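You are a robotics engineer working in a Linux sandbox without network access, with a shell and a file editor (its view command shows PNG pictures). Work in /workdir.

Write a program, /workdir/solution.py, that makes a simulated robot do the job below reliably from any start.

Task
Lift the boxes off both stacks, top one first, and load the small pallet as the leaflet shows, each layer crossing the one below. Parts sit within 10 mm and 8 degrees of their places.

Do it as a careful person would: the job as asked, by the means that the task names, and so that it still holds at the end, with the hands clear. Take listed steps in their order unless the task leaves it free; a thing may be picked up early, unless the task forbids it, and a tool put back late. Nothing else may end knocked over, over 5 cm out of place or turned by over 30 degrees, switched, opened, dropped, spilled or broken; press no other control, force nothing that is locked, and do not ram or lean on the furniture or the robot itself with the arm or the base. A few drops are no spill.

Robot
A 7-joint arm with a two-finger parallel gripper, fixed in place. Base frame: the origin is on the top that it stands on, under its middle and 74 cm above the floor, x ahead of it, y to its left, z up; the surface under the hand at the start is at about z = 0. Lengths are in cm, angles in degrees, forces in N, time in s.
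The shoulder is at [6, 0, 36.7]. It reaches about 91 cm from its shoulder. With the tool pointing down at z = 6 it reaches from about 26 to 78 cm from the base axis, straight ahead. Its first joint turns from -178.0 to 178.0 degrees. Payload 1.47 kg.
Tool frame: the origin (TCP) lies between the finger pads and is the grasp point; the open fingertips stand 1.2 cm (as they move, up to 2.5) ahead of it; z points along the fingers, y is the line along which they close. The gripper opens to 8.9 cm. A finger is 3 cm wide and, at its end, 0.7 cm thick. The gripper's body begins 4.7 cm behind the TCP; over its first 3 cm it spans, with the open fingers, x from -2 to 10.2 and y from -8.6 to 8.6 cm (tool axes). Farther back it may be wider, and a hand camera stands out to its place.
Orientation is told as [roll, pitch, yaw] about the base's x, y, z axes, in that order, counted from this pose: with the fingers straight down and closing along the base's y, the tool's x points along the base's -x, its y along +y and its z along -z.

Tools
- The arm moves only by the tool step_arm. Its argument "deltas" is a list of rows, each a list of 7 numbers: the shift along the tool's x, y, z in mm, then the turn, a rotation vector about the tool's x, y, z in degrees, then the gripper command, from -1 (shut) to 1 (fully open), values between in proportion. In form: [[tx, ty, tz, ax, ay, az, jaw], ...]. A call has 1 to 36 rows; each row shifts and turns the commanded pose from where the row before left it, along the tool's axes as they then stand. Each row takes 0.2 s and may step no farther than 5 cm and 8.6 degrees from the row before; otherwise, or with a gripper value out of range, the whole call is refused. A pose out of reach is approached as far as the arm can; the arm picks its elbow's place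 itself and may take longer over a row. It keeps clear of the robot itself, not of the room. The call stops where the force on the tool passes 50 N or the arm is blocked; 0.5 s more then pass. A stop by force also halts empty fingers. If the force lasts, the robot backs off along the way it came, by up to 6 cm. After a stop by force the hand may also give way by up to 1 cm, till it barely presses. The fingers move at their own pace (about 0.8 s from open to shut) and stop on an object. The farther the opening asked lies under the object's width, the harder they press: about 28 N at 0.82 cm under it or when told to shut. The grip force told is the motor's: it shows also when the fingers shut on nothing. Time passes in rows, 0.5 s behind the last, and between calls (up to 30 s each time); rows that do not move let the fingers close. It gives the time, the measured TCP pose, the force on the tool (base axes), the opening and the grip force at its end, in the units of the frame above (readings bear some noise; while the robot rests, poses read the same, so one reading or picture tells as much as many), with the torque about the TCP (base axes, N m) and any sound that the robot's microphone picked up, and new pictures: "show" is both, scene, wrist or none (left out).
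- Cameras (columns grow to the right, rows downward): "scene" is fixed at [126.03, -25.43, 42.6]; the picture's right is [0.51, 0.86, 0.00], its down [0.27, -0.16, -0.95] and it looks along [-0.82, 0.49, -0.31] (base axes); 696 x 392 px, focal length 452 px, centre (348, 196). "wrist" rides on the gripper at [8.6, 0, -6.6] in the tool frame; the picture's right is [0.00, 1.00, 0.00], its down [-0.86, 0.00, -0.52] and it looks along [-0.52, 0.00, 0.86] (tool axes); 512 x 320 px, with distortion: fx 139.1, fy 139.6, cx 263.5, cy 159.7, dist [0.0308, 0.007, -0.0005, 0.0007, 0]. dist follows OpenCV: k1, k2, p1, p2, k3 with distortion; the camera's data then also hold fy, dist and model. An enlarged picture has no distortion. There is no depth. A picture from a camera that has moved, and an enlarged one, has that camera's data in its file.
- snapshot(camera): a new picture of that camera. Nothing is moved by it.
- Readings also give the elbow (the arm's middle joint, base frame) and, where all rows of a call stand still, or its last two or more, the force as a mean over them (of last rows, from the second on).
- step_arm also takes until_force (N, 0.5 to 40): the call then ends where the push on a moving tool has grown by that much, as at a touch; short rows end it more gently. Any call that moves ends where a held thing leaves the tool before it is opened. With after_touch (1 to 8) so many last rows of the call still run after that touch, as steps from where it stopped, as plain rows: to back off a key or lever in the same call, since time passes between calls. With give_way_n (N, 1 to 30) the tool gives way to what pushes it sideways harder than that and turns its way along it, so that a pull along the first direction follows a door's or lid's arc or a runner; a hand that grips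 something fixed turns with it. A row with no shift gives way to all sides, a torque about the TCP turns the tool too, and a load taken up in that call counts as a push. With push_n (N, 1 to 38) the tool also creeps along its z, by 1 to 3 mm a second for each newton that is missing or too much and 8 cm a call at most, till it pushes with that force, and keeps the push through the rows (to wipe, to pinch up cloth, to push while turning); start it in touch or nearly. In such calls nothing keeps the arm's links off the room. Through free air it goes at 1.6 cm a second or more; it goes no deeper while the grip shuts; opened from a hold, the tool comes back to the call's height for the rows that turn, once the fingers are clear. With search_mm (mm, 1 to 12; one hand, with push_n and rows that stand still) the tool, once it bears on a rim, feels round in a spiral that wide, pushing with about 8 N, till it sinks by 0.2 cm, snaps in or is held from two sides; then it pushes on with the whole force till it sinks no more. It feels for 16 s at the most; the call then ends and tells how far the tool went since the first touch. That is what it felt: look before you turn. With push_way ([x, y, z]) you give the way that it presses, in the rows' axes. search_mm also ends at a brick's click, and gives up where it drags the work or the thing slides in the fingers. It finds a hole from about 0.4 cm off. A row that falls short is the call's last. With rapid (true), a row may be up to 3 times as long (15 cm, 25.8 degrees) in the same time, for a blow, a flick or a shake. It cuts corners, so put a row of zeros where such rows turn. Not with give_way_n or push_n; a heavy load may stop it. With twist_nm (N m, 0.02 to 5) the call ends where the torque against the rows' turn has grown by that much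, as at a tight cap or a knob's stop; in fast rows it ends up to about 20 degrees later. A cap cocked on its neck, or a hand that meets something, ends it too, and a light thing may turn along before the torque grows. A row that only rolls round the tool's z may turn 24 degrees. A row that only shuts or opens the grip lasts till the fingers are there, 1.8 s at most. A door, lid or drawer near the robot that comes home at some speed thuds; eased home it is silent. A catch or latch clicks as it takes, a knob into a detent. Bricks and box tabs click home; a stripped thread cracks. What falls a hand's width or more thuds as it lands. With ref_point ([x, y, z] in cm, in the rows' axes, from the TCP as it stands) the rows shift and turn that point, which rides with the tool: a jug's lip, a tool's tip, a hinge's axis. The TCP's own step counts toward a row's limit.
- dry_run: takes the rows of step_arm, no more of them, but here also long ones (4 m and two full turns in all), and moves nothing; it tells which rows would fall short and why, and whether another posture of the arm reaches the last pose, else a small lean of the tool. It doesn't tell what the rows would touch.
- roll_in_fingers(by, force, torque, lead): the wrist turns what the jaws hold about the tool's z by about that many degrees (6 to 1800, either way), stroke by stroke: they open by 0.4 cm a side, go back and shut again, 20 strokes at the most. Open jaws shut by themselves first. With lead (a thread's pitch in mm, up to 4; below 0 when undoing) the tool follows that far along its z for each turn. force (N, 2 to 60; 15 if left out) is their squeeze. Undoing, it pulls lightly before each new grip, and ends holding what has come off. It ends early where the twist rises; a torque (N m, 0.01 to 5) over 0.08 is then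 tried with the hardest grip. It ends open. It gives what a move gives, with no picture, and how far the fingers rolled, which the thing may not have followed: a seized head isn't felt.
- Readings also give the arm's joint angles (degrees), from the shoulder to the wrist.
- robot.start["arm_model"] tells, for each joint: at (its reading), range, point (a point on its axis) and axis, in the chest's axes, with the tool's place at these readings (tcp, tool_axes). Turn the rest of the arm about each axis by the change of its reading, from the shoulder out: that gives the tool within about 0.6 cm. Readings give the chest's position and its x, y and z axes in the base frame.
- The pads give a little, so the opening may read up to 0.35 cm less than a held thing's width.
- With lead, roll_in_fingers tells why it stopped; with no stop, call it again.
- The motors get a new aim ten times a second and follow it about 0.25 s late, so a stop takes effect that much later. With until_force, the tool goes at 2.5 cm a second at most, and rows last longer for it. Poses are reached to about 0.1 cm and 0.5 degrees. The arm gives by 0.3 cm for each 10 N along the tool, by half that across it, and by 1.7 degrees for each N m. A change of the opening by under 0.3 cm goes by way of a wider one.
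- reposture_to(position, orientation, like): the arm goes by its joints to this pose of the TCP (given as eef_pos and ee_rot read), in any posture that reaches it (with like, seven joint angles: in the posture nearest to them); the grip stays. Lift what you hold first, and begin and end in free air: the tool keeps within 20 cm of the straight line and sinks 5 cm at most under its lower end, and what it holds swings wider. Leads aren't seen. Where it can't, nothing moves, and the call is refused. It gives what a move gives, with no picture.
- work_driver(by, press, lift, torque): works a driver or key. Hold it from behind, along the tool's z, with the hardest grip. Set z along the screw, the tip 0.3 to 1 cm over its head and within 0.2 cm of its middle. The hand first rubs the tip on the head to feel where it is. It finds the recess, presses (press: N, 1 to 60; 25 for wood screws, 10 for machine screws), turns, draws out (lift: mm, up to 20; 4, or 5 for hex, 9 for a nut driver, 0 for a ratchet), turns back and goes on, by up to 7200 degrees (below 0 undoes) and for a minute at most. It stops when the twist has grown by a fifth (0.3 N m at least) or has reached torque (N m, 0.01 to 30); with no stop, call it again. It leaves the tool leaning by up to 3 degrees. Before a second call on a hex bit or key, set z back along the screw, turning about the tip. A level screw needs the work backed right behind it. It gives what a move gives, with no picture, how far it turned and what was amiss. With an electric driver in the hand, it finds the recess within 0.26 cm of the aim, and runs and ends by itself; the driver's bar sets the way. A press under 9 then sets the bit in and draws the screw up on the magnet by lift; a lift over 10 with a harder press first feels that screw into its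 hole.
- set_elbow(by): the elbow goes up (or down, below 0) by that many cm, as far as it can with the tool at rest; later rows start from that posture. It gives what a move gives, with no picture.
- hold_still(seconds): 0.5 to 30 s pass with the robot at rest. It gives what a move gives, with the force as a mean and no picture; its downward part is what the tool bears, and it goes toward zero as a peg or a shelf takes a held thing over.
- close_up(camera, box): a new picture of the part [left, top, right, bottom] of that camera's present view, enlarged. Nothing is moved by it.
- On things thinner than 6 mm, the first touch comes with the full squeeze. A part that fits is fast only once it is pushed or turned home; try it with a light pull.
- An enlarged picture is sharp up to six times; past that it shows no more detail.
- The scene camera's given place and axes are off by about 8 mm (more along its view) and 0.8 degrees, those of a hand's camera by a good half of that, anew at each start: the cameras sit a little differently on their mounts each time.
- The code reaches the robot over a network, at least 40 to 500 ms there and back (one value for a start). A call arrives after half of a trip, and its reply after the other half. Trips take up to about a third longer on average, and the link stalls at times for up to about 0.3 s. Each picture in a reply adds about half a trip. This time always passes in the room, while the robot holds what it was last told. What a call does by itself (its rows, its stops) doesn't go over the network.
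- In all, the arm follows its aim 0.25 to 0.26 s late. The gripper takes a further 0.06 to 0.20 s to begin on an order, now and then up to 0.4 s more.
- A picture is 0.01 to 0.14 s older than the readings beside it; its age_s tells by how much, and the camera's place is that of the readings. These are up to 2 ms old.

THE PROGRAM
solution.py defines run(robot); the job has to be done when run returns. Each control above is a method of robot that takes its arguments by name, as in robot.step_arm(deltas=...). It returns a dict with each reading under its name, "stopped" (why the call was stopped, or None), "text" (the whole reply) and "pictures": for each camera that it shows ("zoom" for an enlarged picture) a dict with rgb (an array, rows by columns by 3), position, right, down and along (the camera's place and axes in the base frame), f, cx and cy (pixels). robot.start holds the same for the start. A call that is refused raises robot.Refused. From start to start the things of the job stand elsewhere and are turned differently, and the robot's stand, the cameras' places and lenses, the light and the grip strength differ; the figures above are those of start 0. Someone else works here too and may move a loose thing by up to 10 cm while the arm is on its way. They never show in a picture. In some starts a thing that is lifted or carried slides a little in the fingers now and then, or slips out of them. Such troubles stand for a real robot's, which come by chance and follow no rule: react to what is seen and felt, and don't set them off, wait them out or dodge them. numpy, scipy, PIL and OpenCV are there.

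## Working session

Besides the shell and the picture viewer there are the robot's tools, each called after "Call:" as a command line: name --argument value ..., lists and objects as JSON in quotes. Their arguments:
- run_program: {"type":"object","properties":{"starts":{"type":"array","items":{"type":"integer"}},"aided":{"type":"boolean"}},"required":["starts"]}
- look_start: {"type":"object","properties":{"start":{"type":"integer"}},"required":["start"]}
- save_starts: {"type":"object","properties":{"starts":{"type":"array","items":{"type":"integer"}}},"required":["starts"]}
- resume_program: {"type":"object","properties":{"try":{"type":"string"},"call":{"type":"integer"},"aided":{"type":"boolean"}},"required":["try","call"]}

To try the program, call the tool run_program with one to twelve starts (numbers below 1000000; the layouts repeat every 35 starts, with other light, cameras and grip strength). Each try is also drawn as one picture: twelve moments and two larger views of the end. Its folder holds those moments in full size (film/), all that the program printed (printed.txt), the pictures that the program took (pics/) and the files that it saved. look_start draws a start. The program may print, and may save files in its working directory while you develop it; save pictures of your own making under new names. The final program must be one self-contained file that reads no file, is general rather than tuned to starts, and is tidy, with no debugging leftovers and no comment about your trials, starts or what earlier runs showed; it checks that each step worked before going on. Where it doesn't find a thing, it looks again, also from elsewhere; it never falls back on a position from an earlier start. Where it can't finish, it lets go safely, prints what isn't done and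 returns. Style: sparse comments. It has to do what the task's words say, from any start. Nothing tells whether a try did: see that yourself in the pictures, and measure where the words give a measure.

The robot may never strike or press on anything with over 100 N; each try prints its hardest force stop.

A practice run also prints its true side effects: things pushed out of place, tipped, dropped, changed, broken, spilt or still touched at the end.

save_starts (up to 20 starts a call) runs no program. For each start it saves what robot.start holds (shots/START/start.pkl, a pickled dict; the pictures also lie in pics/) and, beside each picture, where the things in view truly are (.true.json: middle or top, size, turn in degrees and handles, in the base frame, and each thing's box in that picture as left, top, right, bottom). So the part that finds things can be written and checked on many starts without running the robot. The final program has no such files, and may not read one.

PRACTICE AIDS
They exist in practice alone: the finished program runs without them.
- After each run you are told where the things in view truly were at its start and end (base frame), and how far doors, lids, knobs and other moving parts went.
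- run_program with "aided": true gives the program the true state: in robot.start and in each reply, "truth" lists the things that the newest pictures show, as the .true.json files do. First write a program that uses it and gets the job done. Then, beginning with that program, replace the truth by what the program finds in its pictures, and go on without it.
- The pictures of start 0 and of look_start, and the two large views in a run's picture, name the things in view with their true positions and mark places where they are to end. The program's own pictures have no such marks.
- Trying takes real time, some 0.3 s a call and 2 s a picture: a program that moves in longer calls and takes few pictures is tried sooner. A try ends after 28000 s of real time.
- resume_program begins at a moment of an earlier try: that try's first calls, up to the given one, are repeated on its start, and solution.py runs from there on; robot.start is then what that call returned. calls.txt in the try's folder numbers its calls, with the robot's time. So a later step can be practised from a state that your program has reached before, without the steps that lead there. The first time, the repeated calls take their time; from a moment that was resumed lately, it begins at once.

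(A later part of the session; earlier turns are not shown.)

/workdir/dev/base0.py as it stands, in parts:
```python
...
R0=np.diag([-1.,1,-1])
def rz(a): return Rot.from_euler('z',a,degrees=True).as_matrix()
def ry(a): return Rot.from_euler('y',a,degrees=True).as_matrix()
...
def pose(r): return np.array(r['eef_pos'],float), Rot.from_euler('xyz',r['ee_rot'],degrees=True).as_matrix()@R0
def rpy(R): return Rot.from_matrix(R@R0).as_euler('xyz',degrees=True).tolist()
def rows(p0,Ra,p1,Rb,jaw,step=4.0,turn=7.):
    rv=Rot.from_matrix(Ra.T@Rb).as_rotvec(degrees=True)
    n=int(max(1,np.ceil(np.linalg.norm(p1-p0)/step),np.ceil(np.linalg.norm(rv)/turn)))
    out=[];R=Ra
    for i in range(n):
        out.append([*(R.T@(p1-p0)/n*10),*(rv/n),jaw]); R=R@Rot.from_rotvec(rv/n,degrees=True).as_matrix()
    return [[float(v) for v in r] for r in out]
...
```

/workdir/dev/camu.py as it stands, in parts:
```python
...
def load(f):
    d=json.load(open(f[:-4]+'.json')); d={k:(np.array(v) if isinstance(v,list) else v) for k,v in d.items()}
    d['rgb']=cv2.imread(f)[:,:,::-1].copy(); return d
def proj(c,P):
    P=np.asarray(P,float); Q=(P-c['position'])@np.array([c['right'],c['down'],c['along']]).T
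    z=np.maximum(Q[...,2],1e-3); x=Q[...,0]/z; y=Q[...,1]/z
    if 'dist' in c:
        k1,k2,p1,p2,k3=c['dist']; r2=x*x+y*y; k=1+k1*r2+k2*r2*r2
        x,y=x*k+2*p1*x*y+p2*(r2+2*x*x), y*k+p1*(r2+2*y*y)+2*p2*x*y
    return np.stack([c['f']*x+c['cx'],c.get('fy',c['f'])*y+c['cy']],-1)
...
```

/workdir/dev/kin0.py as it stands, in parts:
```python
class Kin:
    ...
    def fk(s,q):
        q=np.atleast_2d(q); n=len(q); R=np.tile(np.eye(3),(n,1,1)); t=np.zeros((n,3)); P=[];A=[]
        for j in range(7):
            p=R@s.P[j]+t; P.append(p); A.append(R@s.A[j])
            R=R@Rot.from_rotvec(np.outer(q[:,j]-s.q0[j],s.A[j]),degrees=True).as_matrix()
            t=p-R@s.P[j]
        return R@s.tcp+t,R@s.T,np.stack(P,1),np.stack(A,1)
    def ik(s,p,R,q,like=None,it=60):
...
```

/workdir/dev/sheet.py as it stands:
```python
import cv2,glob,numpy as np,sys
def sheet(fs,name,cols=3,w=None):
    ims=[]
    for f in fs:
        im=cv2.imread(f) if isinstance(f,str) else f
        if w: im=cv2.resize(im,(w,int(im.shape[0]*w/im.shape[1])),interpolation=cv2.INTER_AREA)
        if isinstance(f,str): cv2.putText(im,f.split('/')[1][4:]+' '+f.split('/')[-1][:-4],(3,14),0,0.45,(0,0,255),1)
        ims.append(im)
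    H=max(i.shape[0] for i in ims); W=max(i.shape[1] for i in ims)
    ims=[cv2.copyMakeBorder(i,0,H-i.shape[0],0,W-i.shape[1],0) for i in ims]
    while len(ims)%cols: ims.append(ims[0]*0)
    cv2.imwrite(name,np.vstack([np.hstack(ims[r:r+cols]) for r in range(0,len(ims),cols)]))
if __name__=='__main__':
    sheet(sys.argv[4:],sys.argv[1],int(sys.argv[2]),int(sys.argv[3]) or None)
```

Call:
run_program --starts '[0]'

```text
start 0: the program ran to its end; ended at 63 s after 32 calls; force stops 0; side effects: none; picture: runs/006_start0/film.png
truly, at the start (base frame, cm): wide flat box middle [27.3, 15.8, 16.9], turned 35.0 degrees; brown gearbox box middle [23.4, 13.3, 12.0], turned 124.0 degrees; brown gearbox box middle [31.2, 18.4, 12.0], turned 123.0 degrees; brown gearbox box middle [68.8, 12.8, 12.0], turned -101.0 degrees; brown gearbox box middle [82.6, 10.6, 12.0], turned -98.0 degrees; white coupling box middle [23.2, 13.3, 7.2], turned 124.0 degrees; white coupling box middle [31.1, 18.6, 7.2], turned 124.0 degrees; white coupling box middle [68.9, 12.5, 7.2], turned -101.0 degrees; white coupling box middle [82.6, 10.8, 7.2], turned -99.0 degrees; green filter box middle [23.3, 13.2, 2.4], turned 123.0 degrees; green filter box middle [31.4, 18.4, 2.4], turned 123.0 degrees; green filter box middle [68.8, 12.5, 2.4], turned -100.0 degrees; green filter box middle [82.7, 11.0, 2.4], turned -97.0 degrees; small pallet middle [52.0, 12.0, 1.6], turned 0.0 degrees
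truly, at the end (base frame, cm): wide flat box middle [27.3, 15.8, 16.9], turned 35.0 degrees; brown gearbox box middle [23.4, 13.3, 12.0], turned 124.0 degrees; brown gearbox box middle [31.2, 18.4, 12.0], turned 123.0 degrees; brown gearbox box middle [68.8, 12.8, 12.0], turned -101.0 degrees; brown gearbox box middle [82.6, 10.6, 12.0], turned -98.0 degrees; white coupling box middle [23.2, 13.3, 7.2], turned 124.0 degrees; white coupling box middle [31.1, 18.6, 7.2], turned 124.0 degrees; white coupling box middle [68.9, 12.5, 7.2], turned -101.0 degrees; white coupling box middle [82.6, 10.8, 7.2], turned -99.0 degrees; green filter box middle [23.3, 13.2, 2.4], turned 123.0 degrees; green filter box middle [31.4, 18.4, 2.4], turned 123.0 degrees; green filter box middle [68.8, 12.5, 2.4], turned -100.0 degrees; green filter box middle [82.7, 11.0, 2.4], turned -97.0 degrees; small pallet middle [52.0, 12.0, 1.6], turned 0.0 degrees
7.4, 113.5, 57.5, 99.2, -45.6] F [-0.1, -0.4, -1.3] T [0.03, 0.0, -0.01] o 8.86 0.0 None
    fk err [ 0.    0.   -0.03] [-0.04  0.1   0.03]
 44.3 [50.01, 0.06, 34.93] [0.1, 0.0, -179.9] q [32.1, -7.4, -30.6, 120.2, -4.2, 66.3, 3.4] F [-0.1, 0.3, 0.7] T [-0.05, -0.02, -0.01] o 8.86 0.1 None
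    fk err [ 0.02 -0.06 -0.  ] [ 0.01  0.06 -0.1 ]
plan [-24.36   4.93  -1.73 140.83  68.04 104.43 -58.61] [0.]
rep 46.9 [39.97, 10.02, 34.96] [-90.2, -0.2, 179.9] q [-21.7, 5.0, -4.4, 140.9, 68.3, 104.7, -58.6] F [-0.6, 0.5, -0.7] T [0.03, 0.0, 0.0] o 8.86 0.0 None
    fk err [0.03 0.02 0.05] [ 0.01 -0.04  0.02]
['joint angles: [-21.7, 5.0, -4.4, 140.9, 68.3, 104.7, -58.6]', 'elbow: [13.22, -3.12, 65.52]', 'chest position: [-0.03, -0.02, 36.7]', 'chest axes: [[1.0, 0.0, 0.0], [0.0, 1.0, 0.0], [0.0, 0.0, 1.0]]']
 48.9 [40.04, 14.93, 30.07] [-90.0, 0.3, -180.0] q [-17.2, 10.7, -0.3, 143.7, 74.1, 97.5, -65.7] F [-0.6, -0.7, 0.7] T [-0.01, -0.01, -0.04] o 8.86 0.2 None
    fk err [-0.    0.02 -0.02] [-0.03  0.06  0.04]
 51.0 [50.01, 5.13, 30.03] [-59.8, -0.2, -179.7] q [-16.0, 10.7, -3.4, 121.7, 55.6, 83.2, -45.6] F [-0.6, -0.1, -0.1] T [0.01, -0.01, -0.02] o 8.86 0.0 None
    fk err [ 0.04 -0.02  0.01] [-0.01 -0.09 -0.05]
jaw0.75 52.8 [50.0, 5.08, 30.05] [-59.8, -0.1, -179.9] q [-16.1, 10.5, -3.4, 121.9, 55.7, 83.1, -45.6] F [-0.2, 0.3, 0.3] T [-0.04, -0.01, -0.01] o 7.8 0.1 None
jaw0.5 54.0 [50.0, 5.08, 30.04] [-59.8, -0.1, -179.9] q [-16.1, 10.5, -3.4, 121.9, 55.7, 83.1, -45.6] F [0.0, -0.6, 0.2] T [0.03, -0.01, 0.03] o 6.68 0.0 None
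jaw0.25 55.4 [50.0, 5.08, 30.04] [-59.8, -0.1, -179.9] q [-16.1, 10.5, -3.4, 121.9, 55.7, 83.1, -45.6] F [0.4, 0.0, 0.0] T [-0.03, -0.02, 0.02] o 5.58 0.1 None
jaw0 56.9 [50.0, 5.08, 30.03] [-59.8, -0.1, -179.9] q [-16.1, 10.5, -3.4, 121.9, 55.7, 83.1, -45.6] F [1.1, -0.2, -0.3] T [0.02, 0.01, -0.03] o 4.4 0.1 None
jaw-0.5 58.3 [50.0, 5.08, 30.03] [-59.8, -0.1, -179.9] q [-16.1, 10.5, -3.4, 121.9, 55.7, 83.1, -45.7] F [-0.1, 0.1, -0.3] T [0.0, 0.02, -0.02] o 2.19 0.1 None
jaw-1 59.7 [50.0, 5.08, 30.02] [-59.8, -0.1, -179.9] q [-16.1, 10.5, -3.4, 121.9, 55.7, 83.1, -45.7] F [-0.3, -0.2, -0.4] T [-0.02, 0.0, -0.04] o 0.0 23.2 None
jaw0 61.1 [49.99, 5.08, 30.01] [-59.8, -0.1, -179.9] q [-16.1, 10.6, -3.4, 121.9, 55.7, 83.1, -45.7] F [-1.2, -0.6, -0.1] T [0.0, -0.04, -0.03] o 4.44 0.1 None
jaw1 62.8 [49.99, 5.09, 30.01] [-59.8, -0.1, -179.9] q [-16.1, 10.6, -3.4, 121.9, 55.7, 83.1, -45.7] F [0.4, -0.6, -0.2] T [0.01, -0.01, 0.0] o 8.91 0.1 None
```

```bash
cd /workdir; cat $(ls -d runs/* | tail -1)/printed.txt | sed 's/ F \[.*T \[[^]]*\]//'
```

```text
start 0.0 [37.63, 2.2, 43.26] [0.0, 0.0, -0.1] q [78.4, -55.6, -44.1, 125.4, -35.5, 99.0, -136.6] o 8.86 0.1 None
plan [ -0.    -7.42  -0.   104.87  -0.01  82.55  -0.01] [0.]
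rep 3.5 [50.04, -0.0, 44.98] [-0.1, 0.1, -179.9] q [1.5, -7.4, -1.4, 104.9, -0.1, 82.4, 0.0] o 8.86 0.0 None
    fk err [ 0.02  0.03 -0.  ] [-0.01  0.    0.02]
['joint angles: [1.5, -7.4, -1.4, 104.9, -0.1, 82.4, 0.0]', 'elbow: [7.43, -0.08, 66.75]', 'chest position: [-0.03, -0.02, 36.7]', 'chest axes: [[1.0, 0.0, 0.0], [0.0, 1.0, 0.0], [0.0, 0.0, 1.0]]']
zero 5.0 [50.02, 0.02, 44.98] [0.0, 0.0, -179.8] q [1.5, -7.4, -1.4, 104.9, -0.2, 82.5, -0.1] o 8.86 0.1 None
zero 6.4 [50.02, 0.02, 44.98] [0.0, 0.0, -179.8] q [1.5, -7.4, -1.4, 104.9, -0.2, 82.5, -0.1] o 8.86 0.0 None
zero 7.8 [50.02, 0.02, 44.98] [0.0, 0.0, -179.8] q [1.5, -7.4, -1.4, 104.9, -0.2, 82.5, -0.1] o 8.86 0.1 None
10 8.9 [50.0, -0.08, 44.06] [0.0, 0.1, -179.8] q [1.5, -7.6, -1.5, 106.6, -0.2, 81.0, -0.2] o 8.86 0.1 None
10 9.9 [50.03, 0.02, 43.04] [0.0, 0.0, -179.8] q [1.5, -7.6, -1.4, 108.2, -0.2, 79.3, 0.0] o 8.86 0.1 None
10 10.9 [49.99, -0.08, 42.01] [0.0, 0.0, -179.8] q [1.5, -7.7, -1.5, 110.1, -0.2, 77.6, -0.2] o 8.86 0.1 None
10 11.9 [50.02, -0.02, 41.05] [0.0, 0.0, -179.8] q [1.5, -7.6, -1.4, 111.6, -0.2, 76.1, 0.0] o 8.86 0.0 None
 13.4 [50.03, 0.04, 29.91] [0.0, -0.3, 179.7] q [1.4, -3.5, -1.4, 125.7, -0.1, 58.2, 0.4] o 8.86 0.0 None
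    fk err [-0.03 -0.05 -0.06] [ 0.    0.1  -0.05]
 15.6 [29.91, 10.02, 29.89] [0.1, 0.4, 179.9] q [10.5, -43.9, 11.2, 157.5, 8.2, 65.8, 15.4] o 8.86 0.0 None
    fk err [-0.02  0.   -0.02] [-0.06  0.06 -0.02]
 18.2 [29.99, 9.95, 30.04] [0.1, -0.1, 120.1] q [-3.7, -46.2, 23.0, 156.4, 17.7, 68.5, 65.9] o 8.86 0.1 None
    fk err [ 0.02  0.   -0.01] [-0.01 -0.02 -0.03]
 21.5 [30.05, 9.94, 30.04] [0.0, -0.2, -159.9] q [15.3, -42.7, 6.4, 156.8, 4.7, 65.9, -2.0] o 8.86 0.1 None
    fk err [0.03 0.01 0.05] [-0.01 -0.1  -0.02]
 24.3 [49.92, -0.03, 29.93] [-0.2, 0.3, -89.9] q [19.2, -4.1, -19.0, 126.0, -1.3, 58.1, -89.1] o 8.86 0.1 None
    fk err [-0.02 -0.    0.  ] [-0.07  0.02 -0.07]
 27.1 [70.06, -0.05, 30.34] [0.3, -0.1, -90.1] q [10.7, 36.5, -16.3, 71.1, 9.9, 73.5, -95.2] o 8.86 0.0 None
    fk err [-0.01 -0.1   0.01] [-0.03  0.06 -0.03]
 30.6 [69.91, -0.02, 29.94] [0.1, -0.1, 179.9] q [20.4, 39.3, -31.4, 71.2, 19.8, 74.8, -10.2] o 8.86 0.0 None
    fk err [ 0.03  0.03 -0.05] [-0.08 -0.05  0.01]
 32.0 [76.05, 0.14, 30.26] [-0.2, 0.5, -179.9] q [5.1, 63.7, -23.5, 24.2, 21.2, 93.4, -4.5] o 8.86 0.3 None
    fk err [ 0.01  0.02 -0.  ] [-0.02  0.04  0.08]
 34.0 [84.85, -0.06, 24.72] [0.0, 29.8, -180.0] q [13.4, 53.0, -21.6, 65.6, 26.3, 35.4, -13.3] o 8.86 0.0 None
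    fk err [ 0.01  0.11 -0.05] [0.06 0.02 0.08]
 35.4 [89.02, -0.03, 24.97] [0.1, 29.8, -180.0] q [7.1, 68.7, -21.4, 35.8, 23.9, 48.1, -7.2] o 8.86 0.0 None
    fk err [-0.02  0.04 -0.05] [-0.02  0.03  0.03]
 38.3 [49.98, -0.06, 29.87] [-0.1, 0.6, -179.8] q [32.2, -5.0, -31.7, 126.7, -3.1, 57.0, 2.1] o 8.86 0.1 None
    fk err [ 0.01 -0.06 -0.01] [-0.07  0.   -0.04]
 41.7 [50.14, 0.1, 35.06] [-60.0, -0.6, 179.7] q [17.3, 14.2, -47.4, 113.5, 57.5, 99.2, -45.6] o 8.86 0.0 None
    fk err [ 0.    0.   -0.03] [-0.04  0.1   0.03]
 44.3 [50.01, 0.06, 34.93] [0.1, 0.0, -179.9] q [32.1, -7.4, -30.6, 120.2, -4.2, 66.3, 3.4] o 8.86 0.1 None
    fk err [ 0.02 -0.06 -0.  ] [ 0.01  0.06 -0.1 ]
plan [-24.36   4.93  -1.73 140.83  68.04 104.43 -58.61] [0.]
rep 46.9 [39.97, 10.02, 34.96] [-90.2, -0.2, 179.9] q [-21.7, 5.0, -4.4, 140.9, 68.3, 104.7, -58.6] o 8.86 0.0 None
    fk err [0.03 0.02 0.05] [ 0.01 -0.04  0.02]
['joint angles: [-21.7, 5.0, -4.4, 140.9, 68.3, 104.7, -58.6]', 'elbow: [13.22, -3.12, 65.52]', 'chest position: [-0.03, -0.02, 36.7]', 'chest axes: [[1.0, 0.0, 0.0], [0.0, 1.0, 0.0], [0.0, 0.0, 1.0]]']
 48.9 [40.04, 14.93, 30.07] [-90.0, 0.3, -180.0] q [-17.2, 10.7, -0.3, 143.7, 74.1, 97.5, -65.7] o 8.86 0.2 None
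    fk err [-0.    0.02 -0.02] [-0.03  0.06  0.04]
 51.0 [50.01, 5.13, 30.03] [-59.8, -0.2, -179.7] q [-16.0, 10.7, -3.4, 121.7, 55.6, 83.2, -45.6] o 8.86 0.0 None
    fk err [ 0.04 -0.02  0.01] [-0.01 -0.09 -0.05]
jaw0.75 52.8 [50.0, 5.08, 30.05] [-59.8, -0.1, -179.9] q [-16.1, 10.5, -3.4, 121.9, 55.7, 83.1, -45.6] o 7.8 0.1 None
jaw0.5 54.0 [50.0, 5.08, 30.04] [-59.8, -0.1, -179.9] q [-16.1, 10.5, -3.4, 121.9, 55.7, 83.1, -45.6] o 6.68 0.0 None
jaw0.25 55.4 [50.0, 5.08, 30.04] [-59.8, -0.1, -179.9] q [-16.1, 10.5, -3.4, 121.9, 55.7, 83.1, -45.6] o 5.58 0.1 None
jaw0 56.9 [50.0, 5.08, 30.03] [-59.8, -0.1, -179.9] q [-16.1, 10.5, -3.4, 121.9, 55.7, 83.1, -45.6] o 4.4 0.1 None
jaw-0.5 58.3 [50.0, 5.08, 30.03] [-59.8, -0.1, -179.9] q [-16.1, 10.5, -3.4, 121.9, 55.7, 83.1, -45.7] o 2.19 0.1 None
jaw-1 59.7 [50.0, 5.08, 30.02] [-59.8, -0.1, -179.9] q [-16.1, 10.5, -3.4, 121.9, 55.7, 83.1, -45.7] o 0.0 23.2 None
jaw0 61.1 [49.99, 5.08, 30.01] [-59.8, -0.1, -179.9] q [-16.1, 10.6, -3.4, 121.9, 55.7, 83.1, -45.7] o 4.44 0.1 None
jaw1 62.8 [49.99, 5.09, 30.01] [-59.8, -0.1, -179.9] q [-16.1, 10.6, -3.4, 121.9, 55.7, 83.1, -45.7] o 8.91 0.1 None
```

```bash
cd /workdir; cat > dev/base1.py <<'E'
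def frame(az,pitch,s):
    z=rz(az)@ry(pitch)@np.array([1.,0,0]); y=s*rz(az)@ry(pitch)@np.array([0,0,1.])
    return np.stack([np.cross(y,z),y,z],1)
def tip(o): 
    c=(o/2+2.6-3.5)/5.5
    return 1.2+5.5*np.sqrt(1-c*c)-4.2
class A:
    def __init__(s,robot):
        s.robot=robot; s.r=robot.start; s.o=8.9; s.p,s.R=pose(s.r); s.K=Kin(robot.start)
    def log(s,t='',who=None):
        r=s.r; print(t,r['clock'],r['eef_pos'],r['ee_rot'],'q',np.round(r['joint angles']).astype(int).tolist(),'F',r['contact_force'],'T',r['wrist_torque'],'o',r['opening'],r['grip_force'],r['stopped'] or '', r.get('sound',''))
        if who:
            for t in s.find(who): print('      ',t['name'],t['centre'],t['yaw'],t['tilt'],t['foot_top_z'])
    def find(s,n): return [t for t in s.r['truth'] if t['name'].startswith(n)]
    def path(s,W,step=3.,turn=6.,**k):
        rs=[]
        for w in W:
            p,R=np.array(w[0],float),w[1]
            o=w[2] if len(w)>2 else s.o
            rr=rows(s.p,s.R,p,R,0,step,turn)
            for i,r in enumerate(rr): r[6]=float(np.clip((s.o+(o-s.o)*(i+1)/len(rr))/4.45-1,-1,1))
            rs+=rr; s.p,s.R,s.o=p,R,o
        while rs:
            s.r=s.robot.step_arm(deltas=rs[:36],**k); rs=rs[36:]
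            if s.r['stopped']: s.p,s.R=pose(s.r); break
        return s.r
    def go(s,p,R=None,**k): return s.path([(p,s.R if R is None else R)],**k)
    def grip(s,o,**k):
        s.o=o; s.r=s.robot.step_arm(deltas=[[0,0,0,0,0,0,float(np.clip(o/4.45-1,-1,1))]],**k)
    def rep(s,p,R,seed):
        q,e=s.K.ik(np.array(p,float),R,seed); print('plan',q[0],e)
        s.r=s.robot.reposture_to(position=[float(v) for v in p],orientation=rpy(R),like=q[0].tolist()); s.p,s.R=np.array(p,float),R; s.log('rep')
    def zoom(s,P,w=100):
        c=s.robot.start['pictures']['scene']; Q=np.array([c['right'],c['down'],c['along']])@(np.array(P)-c['position'])
        u,v=c['cx']+c['f']*Q[0]/Q[2],c['cy']+c['f']*Q[1]/Q[2]
        u=np.clip(u,w,696-w); v=np.clip(v,w*.56,392-w*.56)
        r=s.robot.close_up(camera='scene',box=[int(u-w),int(v-w*.56),int(u+w),int(v+w*.56)]); s.r['truth']=r['truth']
E
cat dev/base0.py dev/kin0.py dev/base1.py > solution.py; cat >> solution.py <<'E'
def run(robot):
    a=A(robot); up=np.array([0,0,1.])
    W=a.find('wide')[0]; P=a.find('small')[0]
    c=np.array(W['centre']); az=W['yaw']; s=1
    R=frame(az,0,s); d=R[:,2]
    ins=1.75
    g=c-d*(9.5-ins+tip(5))
    a.rep(g-5*d+up*22,R,[-120,30,0,110,-80,90,0])
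    a.go(g-5*d); a.log('pre'); a.go(g,step=1.5,show='wrist'); a.log('at','wide'); a.zoom(g)
    r=robot.hold_still(seconds=3); print(r['contact_force'],r['wrist_torque'])
    a.grip(0); a.zoom(g); a.log('shut','wide')
    a.go(g+up*7,step=1.5,show='wrist');  a.zoom(g); a.log('lift','wide')
    r=robot.hold_still(seconds=3); print(r['contact_force'],r['wrist_torque'])
    pc=np.array(P['centre']); pc[2]=3.1
    az2=P['yaw']+90; al=25
    L=9.5-ins+tip(5)
    R2=frame(az2,0,s); d2=R2[:,2]
    W=[]
    for t in np.linspace(0,1,9)[1:]:
        Rt=frame(az+(az2-az)*t,al*t,s); ct=(c+up*7)*(1-t)+(pc+up*20)*t
        W.append((ct-Rt[:,2]*L,Rt))
    a.path(W,show='wrist'); a.log('over','wide')
    R2=frame(az2,al,s); z=R2[:,2]; y=R2[:,1]*s
    far=pc+d2*(9.5-.6)
    tcp=far-z*(9.5+L)+y*2.5
    a.go(tcp+up*1.5); a.log('above','wide')
    a.go(tcp-up*.5,step=.3,until_force=2,show='wrist'); a.zoom(a.p); a.log('touch','wide')
    tcp=a.p; low=tcp+z*tip(5)-y*2.5
    def at(low,o): return low-z*tip(o)+y*o/2
    a.path([(at(low,o),R2,o) for o in (5,5,5,5.5,6,6.5,7,7.5,8,8.5,8.9)]); a.zoom(a.p); a.log('open','wide')
    W=[]
    end=np.degrees(np.arcsin((ins*np.sin(np.radians(al))+.7*np.cos(np.radians(al))+.2)/19))
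    for b in np.linspace(al,end,12)[1:]:
        e=far-19*frame(az2,b,s)[:,2]
        W.append((at(e+z*ins,8.9),R2))
    a.path(W[:5]); a.zoom(a.p); a.log('half','wide')
    a.path(W[5:],show='wrist'); a.zoom(a.p); a.log('low','wide')
    for i in range(3):
        a.go(a.p-d2*1,step=.5); a.zoom(a.p); a.log('out','wide')
    a.go(a.p-d2*4+up*2); a.go(a.p+up*20); a.zoom(pc); a.log('end','wide')
E
```

```text
(no output)
```

Call:
run_program --starts '[1]' --aided true

```text
start 1: the program crashed; ended at 0 s after 1 calls; force stops 0; side effects: none; picture: runs/007_start1/film.png
truly, at the start (base frame, cm): wide flat box middle [7.4, -38.3, 16.9], turned -3.0 degrees; brown gearbox box middle [2.8, -37.9, 12.0], turned 86.0 degrees; brown gearbox box middle [12.1, -38.6, 12.0], turned 85.0 degrees; brown gearbox box middle [56.1, -22.4, 12.0], turned -43.0 degrees; brown gearbox box middle [53.5, -40.5, 12.0], turned -61.0 degrees; white coupling box middle [2.7, -37.7, 7.2], turned 86.0 degrees; white coupling box middle [12.1, -38.4, 7.2], turned 86.0 degrees; white coupling box middle [56.4, -22.5, 7.2], turned -43.0 degrees; white coupling box middle [53.3, -40.4, 7.2], turned -62.0 degrees; green filter box middle [2.7, -37.9, 2.4], turned 85.0 degrees; green filter box middle [12.2, -38.8, 2.4], turned 85.0 degrees; green filter box middle [56.3, -22.6, 2.4], turned -43.0 degrees; green filter box middle [53.3, -40.2, 2.4], turned -60.0 degrees; small pallet middle [32.0, -28.0, 1.6], turned 0.0 degrees; pallet load leaflet middle [53.1, 3.2, 13.3], turned 4.0 degrees
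truly, at the end (base frame, cm): wide flat box middle [7.4, -38.3, 16.9], turned -3.0 degrees; brown gearbox box middle [2.8, -37.9, 12.0], turned 86.0 degrees; brown gearbox box middle [12.1, -38.6, 12.0], turned 85.0 degrees; brown gearbox box middle [56.1, -22.4, 12.0], turned -43.0 degrees; brown gearbox box middle [53.5, -40.5, 12.0], turned -61.0 degrees; white coupling box middle [2.7, -37.7, 7.2], turned 86.0 degrees; white coupling box middle [12.1, -38.4, 7.2], turned 86.0 degrees; white coupling box middle [56.4, -22.5, 7.2], turned -43.0 degrees; white coupling box middle [53.3, -40.4, 7.2], turned -62.0 degrees; green filter box middle [2.7, -37.9, 2.4], turned 85.0 degrees; green filter box middle [12.2, -38.8, 2.4], turned 85.0 degrees; green filter box middle [56.3, -22.6, 2.4], turned -43.0 degrees; green filter box middle [53.3, -40.2, 2.4], turned -60.0 degrees; small pallet middle [32.0, -28.0, 1.6], turned 0.0 degrees; pallet load leaflet middle [53.1, 3.2, 13.3], turned 4.0 degrees
plan [-86.93 105.55 -95.3   96.55 -84.55 173.   -99.45] [0.06]
Traceback (most recent call last):
  File "solution.py", line 97, in run
    a.rep(g-5*d+up*22,R,[-120,30,0,110,-80,90,0])
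    ~~~~~^^^^^^^^^^^^^^^^^^^^^^^^^^^^^^^^^^^^^^^^
  File "solution.py", line 84, in rep
    s.r=s.robot.reposture_to(position=[float(v) for v in p],orientation=rpy(R),like=q[0].tolist()); s.p,s.R=np.array(p,float),R; s.log('rep')
        ~~~~~~~~~~~~~~~~~~~~^^^^^^^^^^^^^^^^^^^^^^^^^^^^^^^^^^^^^^^^^^^^^^^^^^^^^^^^^^^^^^^^^^^^^^
Refused: it found no way there; nothing moved
```

```bash
cd /workdir; D=$(ls -d runs/* | tail -1); cat $D/printed.txt; python3 dev/sheet.py tmp/a.png 3 600 $D/pics/*_zoom.png $D/pics/0[0-9][1-9]_wrist.png
```

```text
plan [-86.93 105.55 -95.3   96.55 -84.55 173.   -99.45] [0.06]
Traceback (most recent call last):
  File "solution.py", line 97, in run
    a.rep(g-5*d+up*22,R,[-120,30,0,110,-80,90,0])
    ~~~~~^^^^^^^^^^^^^^^^^^^^^^^^^^^^^^^^^^^^^^^^
  File "solution.py", line 84, in rep
    s.r=s.robot.reposture_to(position=[float(v) for v in p],orientation=rpy(R),like=q[0].tolist()); s.p,s.R=np.array(p,float),R; s.log('rep')
        ~~~~~~~~~~~~~~~~~~~~^^^^^^^^^^^^^^^^^^^^^^^^^^^^^^^^^^^^^^^^^^^^^^^^^^^^^^^^^^^^^^^^^^^^^^
Refused: it found no way there; nothing moved[ WARN:0@0.006] global loadsave.cpp:275 findDecoder imread_('runs/007_start1/pics/*_zoom.png'): can't open/read file: check file path/integrity
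Traceback (most recent call last):
  File "/workdir/dev/sheet.py", line 14, in <module>
    sheet(sys.argv[4:],sys.argv[1],int(sys.argv[2]),int(sys.argv[3]) or None)
    ~~~~~^^^^^^^^^^^^^^^^^^^^^^^^^^^^^^^^^^^^^^^^^^^^^^^^^^^^^^^^^^^^^^^^^^^^
  File "/workdir/dev/sheet.py", line 6, in sheet
    if w: im=cv2.resize(im,(w,int(im.shape[0]*w/im.shape[1])),interpolation=cv2.INTER_AREA)
                                  ^^^^^^^^
AttributeError: 'NoneType' object has no attribute 'shape'
```

View /workdir/tmp/a.png

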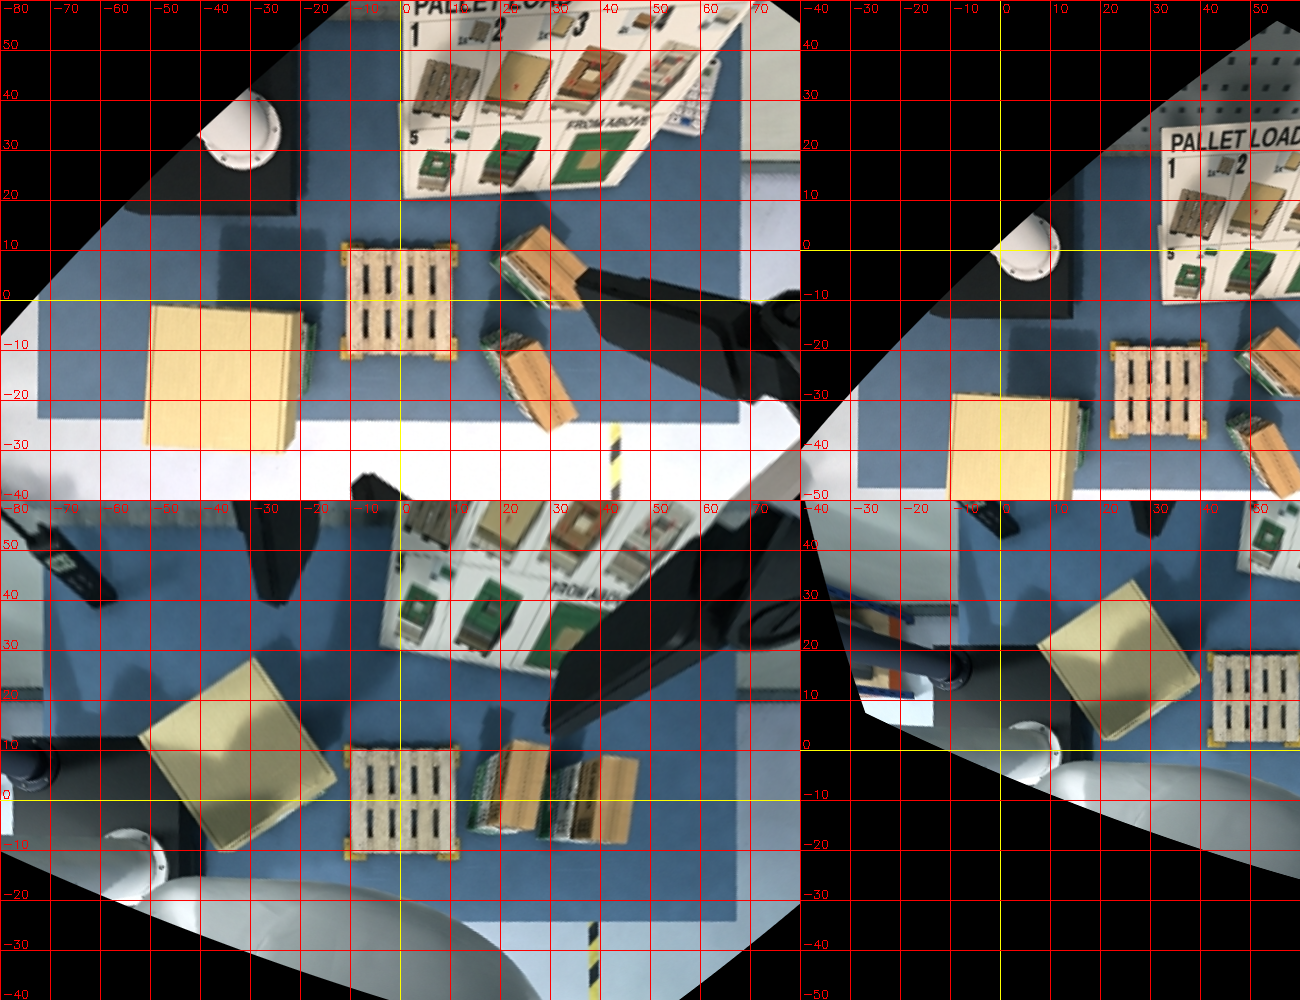

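```bash
cd /workdir; cat > tmp/t.py <<'E'
exec(open('dev/base0.py').read()); exec(open('dev/kin0.py').read())
import re
K=Kin(pickle.load(open('shots/0/start.pkl','rb')))
def qs(f): return [np.array(eval(re.search(r' q (\[.*?\])',l).group(1))) for l in open(f) if ' q [' in l]
Q=qs('runs/006_start0/printed.txt'); pairs=[(Q[i],Q[i+1]) for i in list(range(8,21))+[22,23]]
for f in ['runs/005_start0/printed.txt','runs/005_start1/printed.txt']:
    Q=qs(f); pairs+=[(Q[i],Q[i+1]) for i in range(0,3 if '0/p' in f else 5)]
def track(q,p1,R1,w,n=30):
    p0,R0_,_,_=K.fk(q); p0=p0[0];R0_=R0_[0]; rv=Rot.from_matrix(R0_.T@R1).as_rotvec()
    for t in list(np.linspace(0,1,n))+[1,1]:
        p=p0+(p1-p0)*t; R=R0_@Rot.from_rotvec(rv*t).as_matrix()
        for _ in range(2):
            pp,RR,P,A=K.fk(q); e=np.r_[(p-pp[0])/30,Rot.from_matrix(R@RR[0].T).as_rotvec()]
            J=np.concatenate([np.cross(A[0],pp-P[0])/30,A[0]],1).T
            q=q+np.degrees((w[:,None]*J.T)@np.linalg.solve((J*w)@J.T+1e-4*np.eye(6),e))
    return q
for a,b in pairs:
    p,R,P,_=K.fk(b); q=track(a,p[0],R[0],np.ones(7)); print(b.round(),(q-b).round(), (K.fk(q)[2][0,3]-P[0,3]).round(1))
E
python3 tmp/t.py
```

```text
[  1.  -4.  -1. 126.  -0.  58.   0.] [ 0. -0. -0. -0. -0.  0.  0.] [ 0. -0. -0.]
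[ 10. -44.  11. 158.   8.  66.  15.] [ 1.  0. -1.  0. -1. -0.  1.] [ 0.1 -0.4  0.1]
[ -4. -46.  23. 156.  18.  68.  66.] [-0. -0.  0. -0.  0.  0. -0.] [-0.   0.1 -0. ]
[ 15. -43.   6. 157.   5.  66.  -2.] [-0. -0.  0. -0.  0.  0. -0.] [-0.   0.1 -0. ]
[ 19.  -4. -19. 126.  -1.  58. -89.] [ 0. -0. -0. -0. -0.  0.  0.] [ 0. -0. -0.]
[ 11.  36. -16.  71.  10.  74. -95.] [ 1.  0. -1. -0.  1.  0. -0.] [ 0.   0.2 -0. ]
[ 20.  39. -31.  71.  20.  75. -10.] [ 0.  0. -0. -0.  0.  0. -0.] [ 0.  0. -0.]
[  5.  64. -24.  24.  21.  93.  -4.] [ 0.  0. -2. -1.  2.  0. -0.] [ 0.  -0.  -0.1]
[ 13.  53. -22.  66.  26.  35. -13.] [ 2.  1. -4. -0.  4.  1. -2.] [ 0.   0.7 -0.3]
[  7.  69. -21.  36.  24.  48.  -7.] [ 0.  0. -0. -0.  0.  0. -0.] [ 0.  0. -0.]
[ 32.  -5. -32. 127.  -3.  57.   2.] [ 1. -0. -1. -0. -0.  0.  0.] [ 0.  -0.1 -0. ]
[ 17.  14. -47. 114.  58.  99. -46.] [-1. -0.  1.  0. -0. -0.  0.] [-0.1 -0.2  0. ]
[ 32.  -7. -31. 120.  -4.  66.   3.] [ 2. -0. -1. -0. -0.  0.  0.] [ 0.  -0.1 -0. ]
[-17.  11.  -0. 144.  74.  98. -66.] [-0. -0.  0.  0. -0. -0.  0.] [-0. -0.  0.]
[-16.  11.  -3. 122.  56.  83. -46.] [ 0.  0. -0. -0.  0.  0. -0.] [ 0.  0. -0.]
[  80.  -50.  -41.  113.  -31.  106. -139.] [ 1. -0. -0. -0. -0.  0.  0.] [ 0.2 -0.2 -0.1]
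[ 103.  -34.  -62.   97.  -30.   99. -154.] [-0.  0.  0.  0.  0. -0. -0.] [-0.  0.  0.]
[ 145.  -34. -100.   67.  -24.  128. -156.] [-0. -0.  0. -0. -0.  0.  0.] [ 0. -0. -0.]
[-40. -20.   4. 109.   2.  92. 144.] [-0. -0.  0. -0.  0.  0. -0.] [ 0.  0. -0.]
[-80. -11.  28.  99.   5.  91. 175.] [ 30.   1. -26.   0.  -5.  -0.   4.] [-1.9 -1.6  0.1]
[-175.  -35.   95.   68.   26.  127.  154.] [102.  51. -62.   2. -32.  -6.  32.] [-11.4  -6.9   3.4]
[-114.  -19.   54.   98.   16.   93.   76.] [-1. -1.  1. -0.  1.  0. -1.] [ 0.3  0.1 -0.1]
[-97. -14.  42.  99.   9.  92.  -8.] [-1. -0.  1. -0.  0.  0. -0.] [ 0.2  0.1 -0. ]
```

```bash
cd /workdir; cat dev/base0.py dev/kin0.py dev/base1.py > solution.py; cat >> solution.py <<'E'
def run(robot):
    a=A(robot); out=[]
    for p,R,seed,o in [([60,0,30],rz(150)@R0,[0,0,0,110,0,70,0],8.9),([60,0,30],rz(240)@R0,[0,0,0,110,0,70,0],5.6),([60,10,28],frame(60,0,1),[-20,20,0,110,60,90,0],5),([60,10,28],frame(60,0,-1),[-20,20,0,110,60,90,0],8.9)]:
        a.rep(p,R,seed); a.grip(o,show='scene'); s=a.r['pictures']['scene']
        a.zoom(a.p-R[:,2]*12,130)
        out.append((a.r['joint angles'],o))
        a.zoom(a.p-R[:,2]*3,60)
    print(out)
E
```

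```text
(no output)
```

Call:
run_program --starts '[0]' --aided true

```text
start 0: the program ran to its end; ended at 26 s after 16 calls; force stops 0; side effects: none; picture: runs/008_start0/film.png
truly, at the start (base frame, cm): wide flat box middle [27.3, 15.8, 16.9], turned 35.0 degrees; brown gearbox box middle [23.4, 13.3, 12.0], turned 124.0 degrees; brown gearbox box middle [31.2, 18.4, 12.0], turned 123.0 degrees; brown gearbox box middle [68.8, 12.8, 12.0], turned -101.0 degrees; brown gearbox box middle [82.6, 10.6, 12.0], turned -98.0 degrees; white coupling box middle [23.2, 13.3, 7.2], turned 124.0 degrees; white coupling box middle [31.1, 18.6, 7.2], turned 124.0 degrees; white coupling box middle [68.9, 12.5, 7.2], turned -101.0 degrees; white coupling box middle [82.6, 10.8, 7.2], turned -99.0 degrees; green filter box middle [23.3, 13.2, 2.4], turned 123.0 degrees; green filter box middle [31.4, 18.4, 2.4], turned 123.0 degrees; green filter box middle [68.8, 12.5, 2.4], turned -100.0 degrees; green filter box middle [82.7, 11.0, 2.4], turned -97.0 degrees; small pallet middle [52.0, 12.0, 1.6], turned 0.0 degrees
truly, at the end (base frame, cm): wide flat box middle [27.3, 15.8, 16.9], turned 35.0 degrees; brown gearbox box middle [23.4, 13.3, 12.0], turned 124.0 degrees; brown gearbox box middle [31.2, 18.4, 12.0], turned 123.0 degrees; brown gearbox box middle [68.8, 12.8, 12.0], turned -101.0 degrees; brown gearbox box middle [82.6, 10.6, 12.0], turned -98.0 degrees; white coupling box middle [23.2, 13.3, 7.2], turned 124.0 degrees; white coupling box middle [31.1, 18.6, 7.2], turned 124.0 degrees; white coupling box middle [68.9, 12.5, 7.2], turned -101.0 degrees; white coupling box middle [82.6, 10.8, 7.2], turned -99.0 degrees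; green filter box middle [23.3, 13.2, 2.4], turned 123.0 degrees; green filter box middle [31.4, 18.4, 2.4], turned 123.0 degrees; green filter box middle [68.8, 12.5, 2.4], turned -100.0 degrees; green filter box middle [82.7, 11.0, 2.4], turned -97.0 degrees; small pallet middle [52.0, 12.0, 1.6], turned 0.0 degrees; pallet load leaflet middle [70.0, 49.2, 13.3], turned -10.0 degrees
plan [  2.69  14.6   -2.99 103.11   0.84  62.31  29.41] [0.]
rep 4.1 [60.02, 0.04, 30.02] [0.2, -0.1, 150.1] q [4, 15, -4, 103, 1, 63, 29] F [0.2, -0.8, -1.1] T [-0.02, -0.02, -0.02] o 8.86 0.0  
plan [ -5.43  14.66   6.01 103.1   -1.72  62.33 -58.82] [0.]
rep 9.0 [59.99, -0.05, 29.96] [0.1, 0.1, -120.0] q [-4, 15, 5, 103, -1, 62, -59] F [0.2, 0.9, 0.1] T [0.0, 0.03, -0.01] o 8.86 0.0  
plan [-23.02  24.55   9.65 127.43 102.19  79.16 116.61] [0.]
rep 16.2 [59.97, 9.98, 28.04] [89.9, -0.1, -30.1] q [-22, 24, 9, 128, 102, 79, 117] F [-0.1, 0.4, 0.4] T [0.01, 0.02, -0.02] o 5.59 0.0  
plan [-17.62  24.26   3.87 127.53 103.38  81.18 -63.  ] [0.]
rep 23.2 [59.99, 10.0, 28.01] [-90.0, -0.2, 150.0] q [-17, 24, 3, 128, 104, 81, -63] F [-0.5, -0.5, 0.0] T [0.02, 0.01, 0.05] o 4.98 0.0  
[([4.2, 14.8, -4.5, 102.8, 1.1, 62.6, 29.0], 8.9), ([-4.4, 14.6, 4.7, 103.3, -1.2, 62.0, -59.1], 5.6), ([-22.1, 24.3, 8.7, 127.5, 102.4, 79.3, 116.6], 5), ([-17.0, 24.3, 3.2, 127.5, 103.6, 81.4, -62.8], 8.9)]
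```

```bash
cd /workdir; D=$(ls -d runs/* | tail -1); cat > tmp/t.py <<E
exec(open('dev/base0.py').read()); exec(open('dev/kin0.py').read()); exec(open('dev/camu.py').read())
import glob,sys
sys.path.insert(0,'dev'); from sheet import sheet
K=Kin(pickle.load(open('shots/0/start.pkl','rb')))
out=eval(open('$D/printed.txt').read().strip().split('\n')[-1])
fs=sorted(glob.glob('$D/pics/*zoom.png')); ims=[]
for i,f in enumerate(fs):
    q,o=out[i//2]; c=load(f); p,R,P,A=[v[0] for v in K.fk(q)]
    W=P[4]; S=[(W-A[4]*t,5.5) for t in (7,14,21)]+[(W,6.5),(P[3],7)]
    for t,r in [((0,0,-26),5),((0,0,-20),4.5),((0,0,-15),4.5),((0,2,-9.5),4.2),((0,-2,-9.5),4.2),((9,0,-8),3),((5,0,-12),3),((0,o/2+2.6,-4.4),1.7),((0,-o/2-2.6,-4.4),1.7),((0,o/2+.4,0),1.3),((0,-o/2-.4,0),1.3)]: S.append((p+R@t,r))
    im=c['rgb'][:,:,::-1].copy()
    for x,r in S:
        u=proj(c,x); cv2.circle(im,tuple(u.astype(int).tolist()),int(r*c['f']/((x-c['position'])@c['along'])),(0,0,255),1)
    ims.append(im)
sheet(ims,'tmp/a.png',2)
E
python3 tmp/t.py
```

```text
(no output)
```

View /workdir/tmp/a.png

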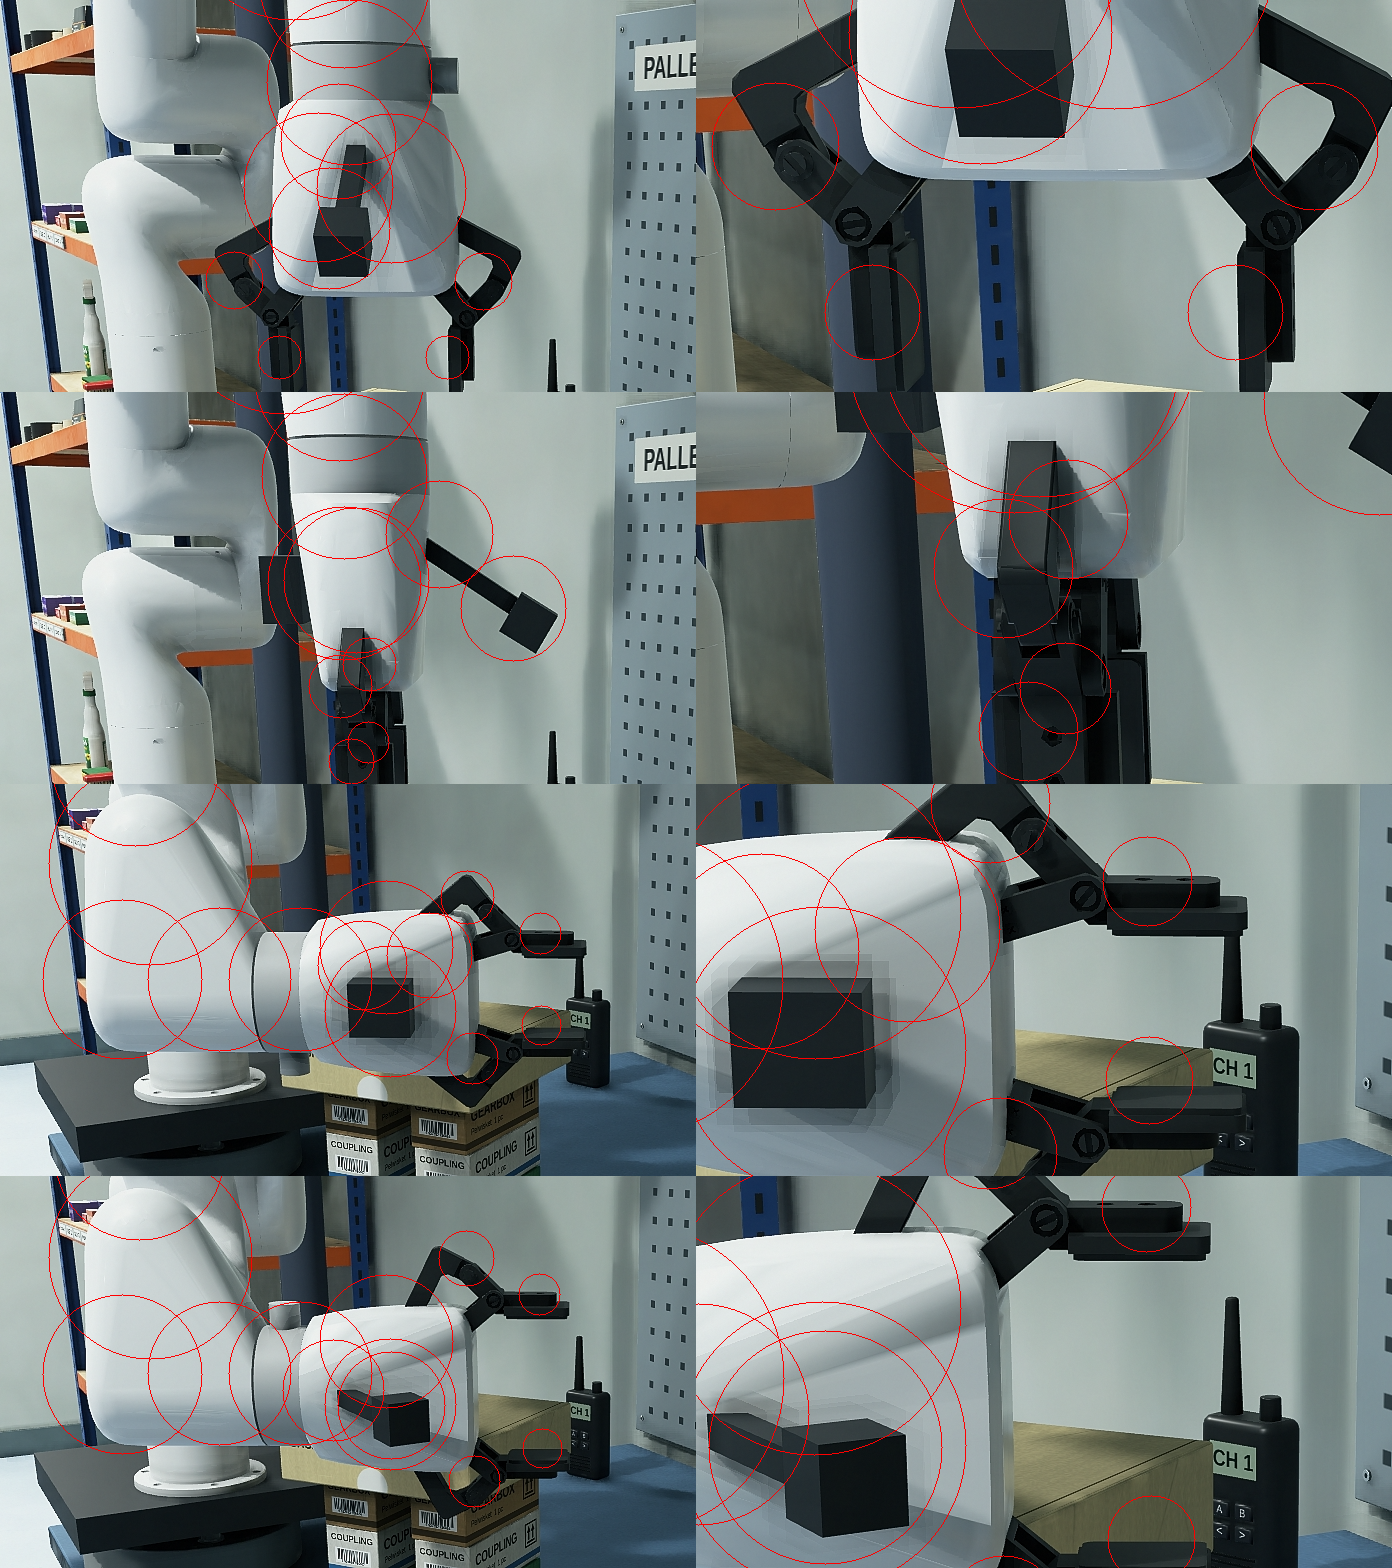

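```bash
cd /workdir; cat dev/base0.py dev/kin0.py dev/base1.py > solution.py; cat >> solution.py <<'E'
def run(robot):
    a=A(robot); out=[]; truth={}
    CAM=np.array([8.6,0,-6.6])
    def note(r):
        for t in r['truth']: truth[(t['name'],tuple(t['centre']))]=t
    def shot(tag,box):
        r=robot.close_up(camera='wrist',box=box); note(r); out.append((tag,r['pictures']['zoom'],r['eef_pos'],r['ee_rot']))
    def view(az,r,z,turn,lean):
        R=rz(az)@ry(-lean)@rz(180+turn)@R0; p=np.array([6,0,z])+r*rz(az)[:,0]
        return p,R
    note(robot.start)
    az=np.degrees(np.arctan2(a.p[1],a.p[0]-6))
    a.go([a.p[0],a.p[1],48])
    a.rep(*view(az,42,50,0,20),[az,0,0,100,0,70,0]); shot('v1',[0,0,512,320])
    P=[t for t in truth.values() if t['name'].startswith('small')][0]; c=np.array(P['centre'])
    az=np.degrees(np.arctan2(c[1],c[0]-6)); r=np.hypot(c[1],c[0]-6)
    a.go(*view(az,r,50,0,15)); shot('v2',[0,0,512,320]); shot('v2z',[110,10,410,200])
    a.go(*view(az,r,32,90,0)); shot('v3',[0,0,512,320]); shot('v3z',[140,20,390,180])
    a.go(*view(az,r,32,0,0)); shot('v4z',[140,20,390,180])
    a.go(*view(az,r,32,-90,0)); shot('v5',[0,0,512,320]); shot('v5z',[140,20,390,180])
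    L=[t for t in truth.values() if 'leaflet' in t['name']]
    if L:
        s=robot.start['pictures']['scene']; Q=np.array([s['right'],s['down'],s['along']])@(np.array(L[0]['centre'])-s['position'])
        a.zoom(L[0]['centre'],min(300,30*s['f']/Q[2]))
    a.log('end')
    pickle.dump((out,list(truth.values())),open('survey.pkl','wb'))
E
```

```text
(no output)
```

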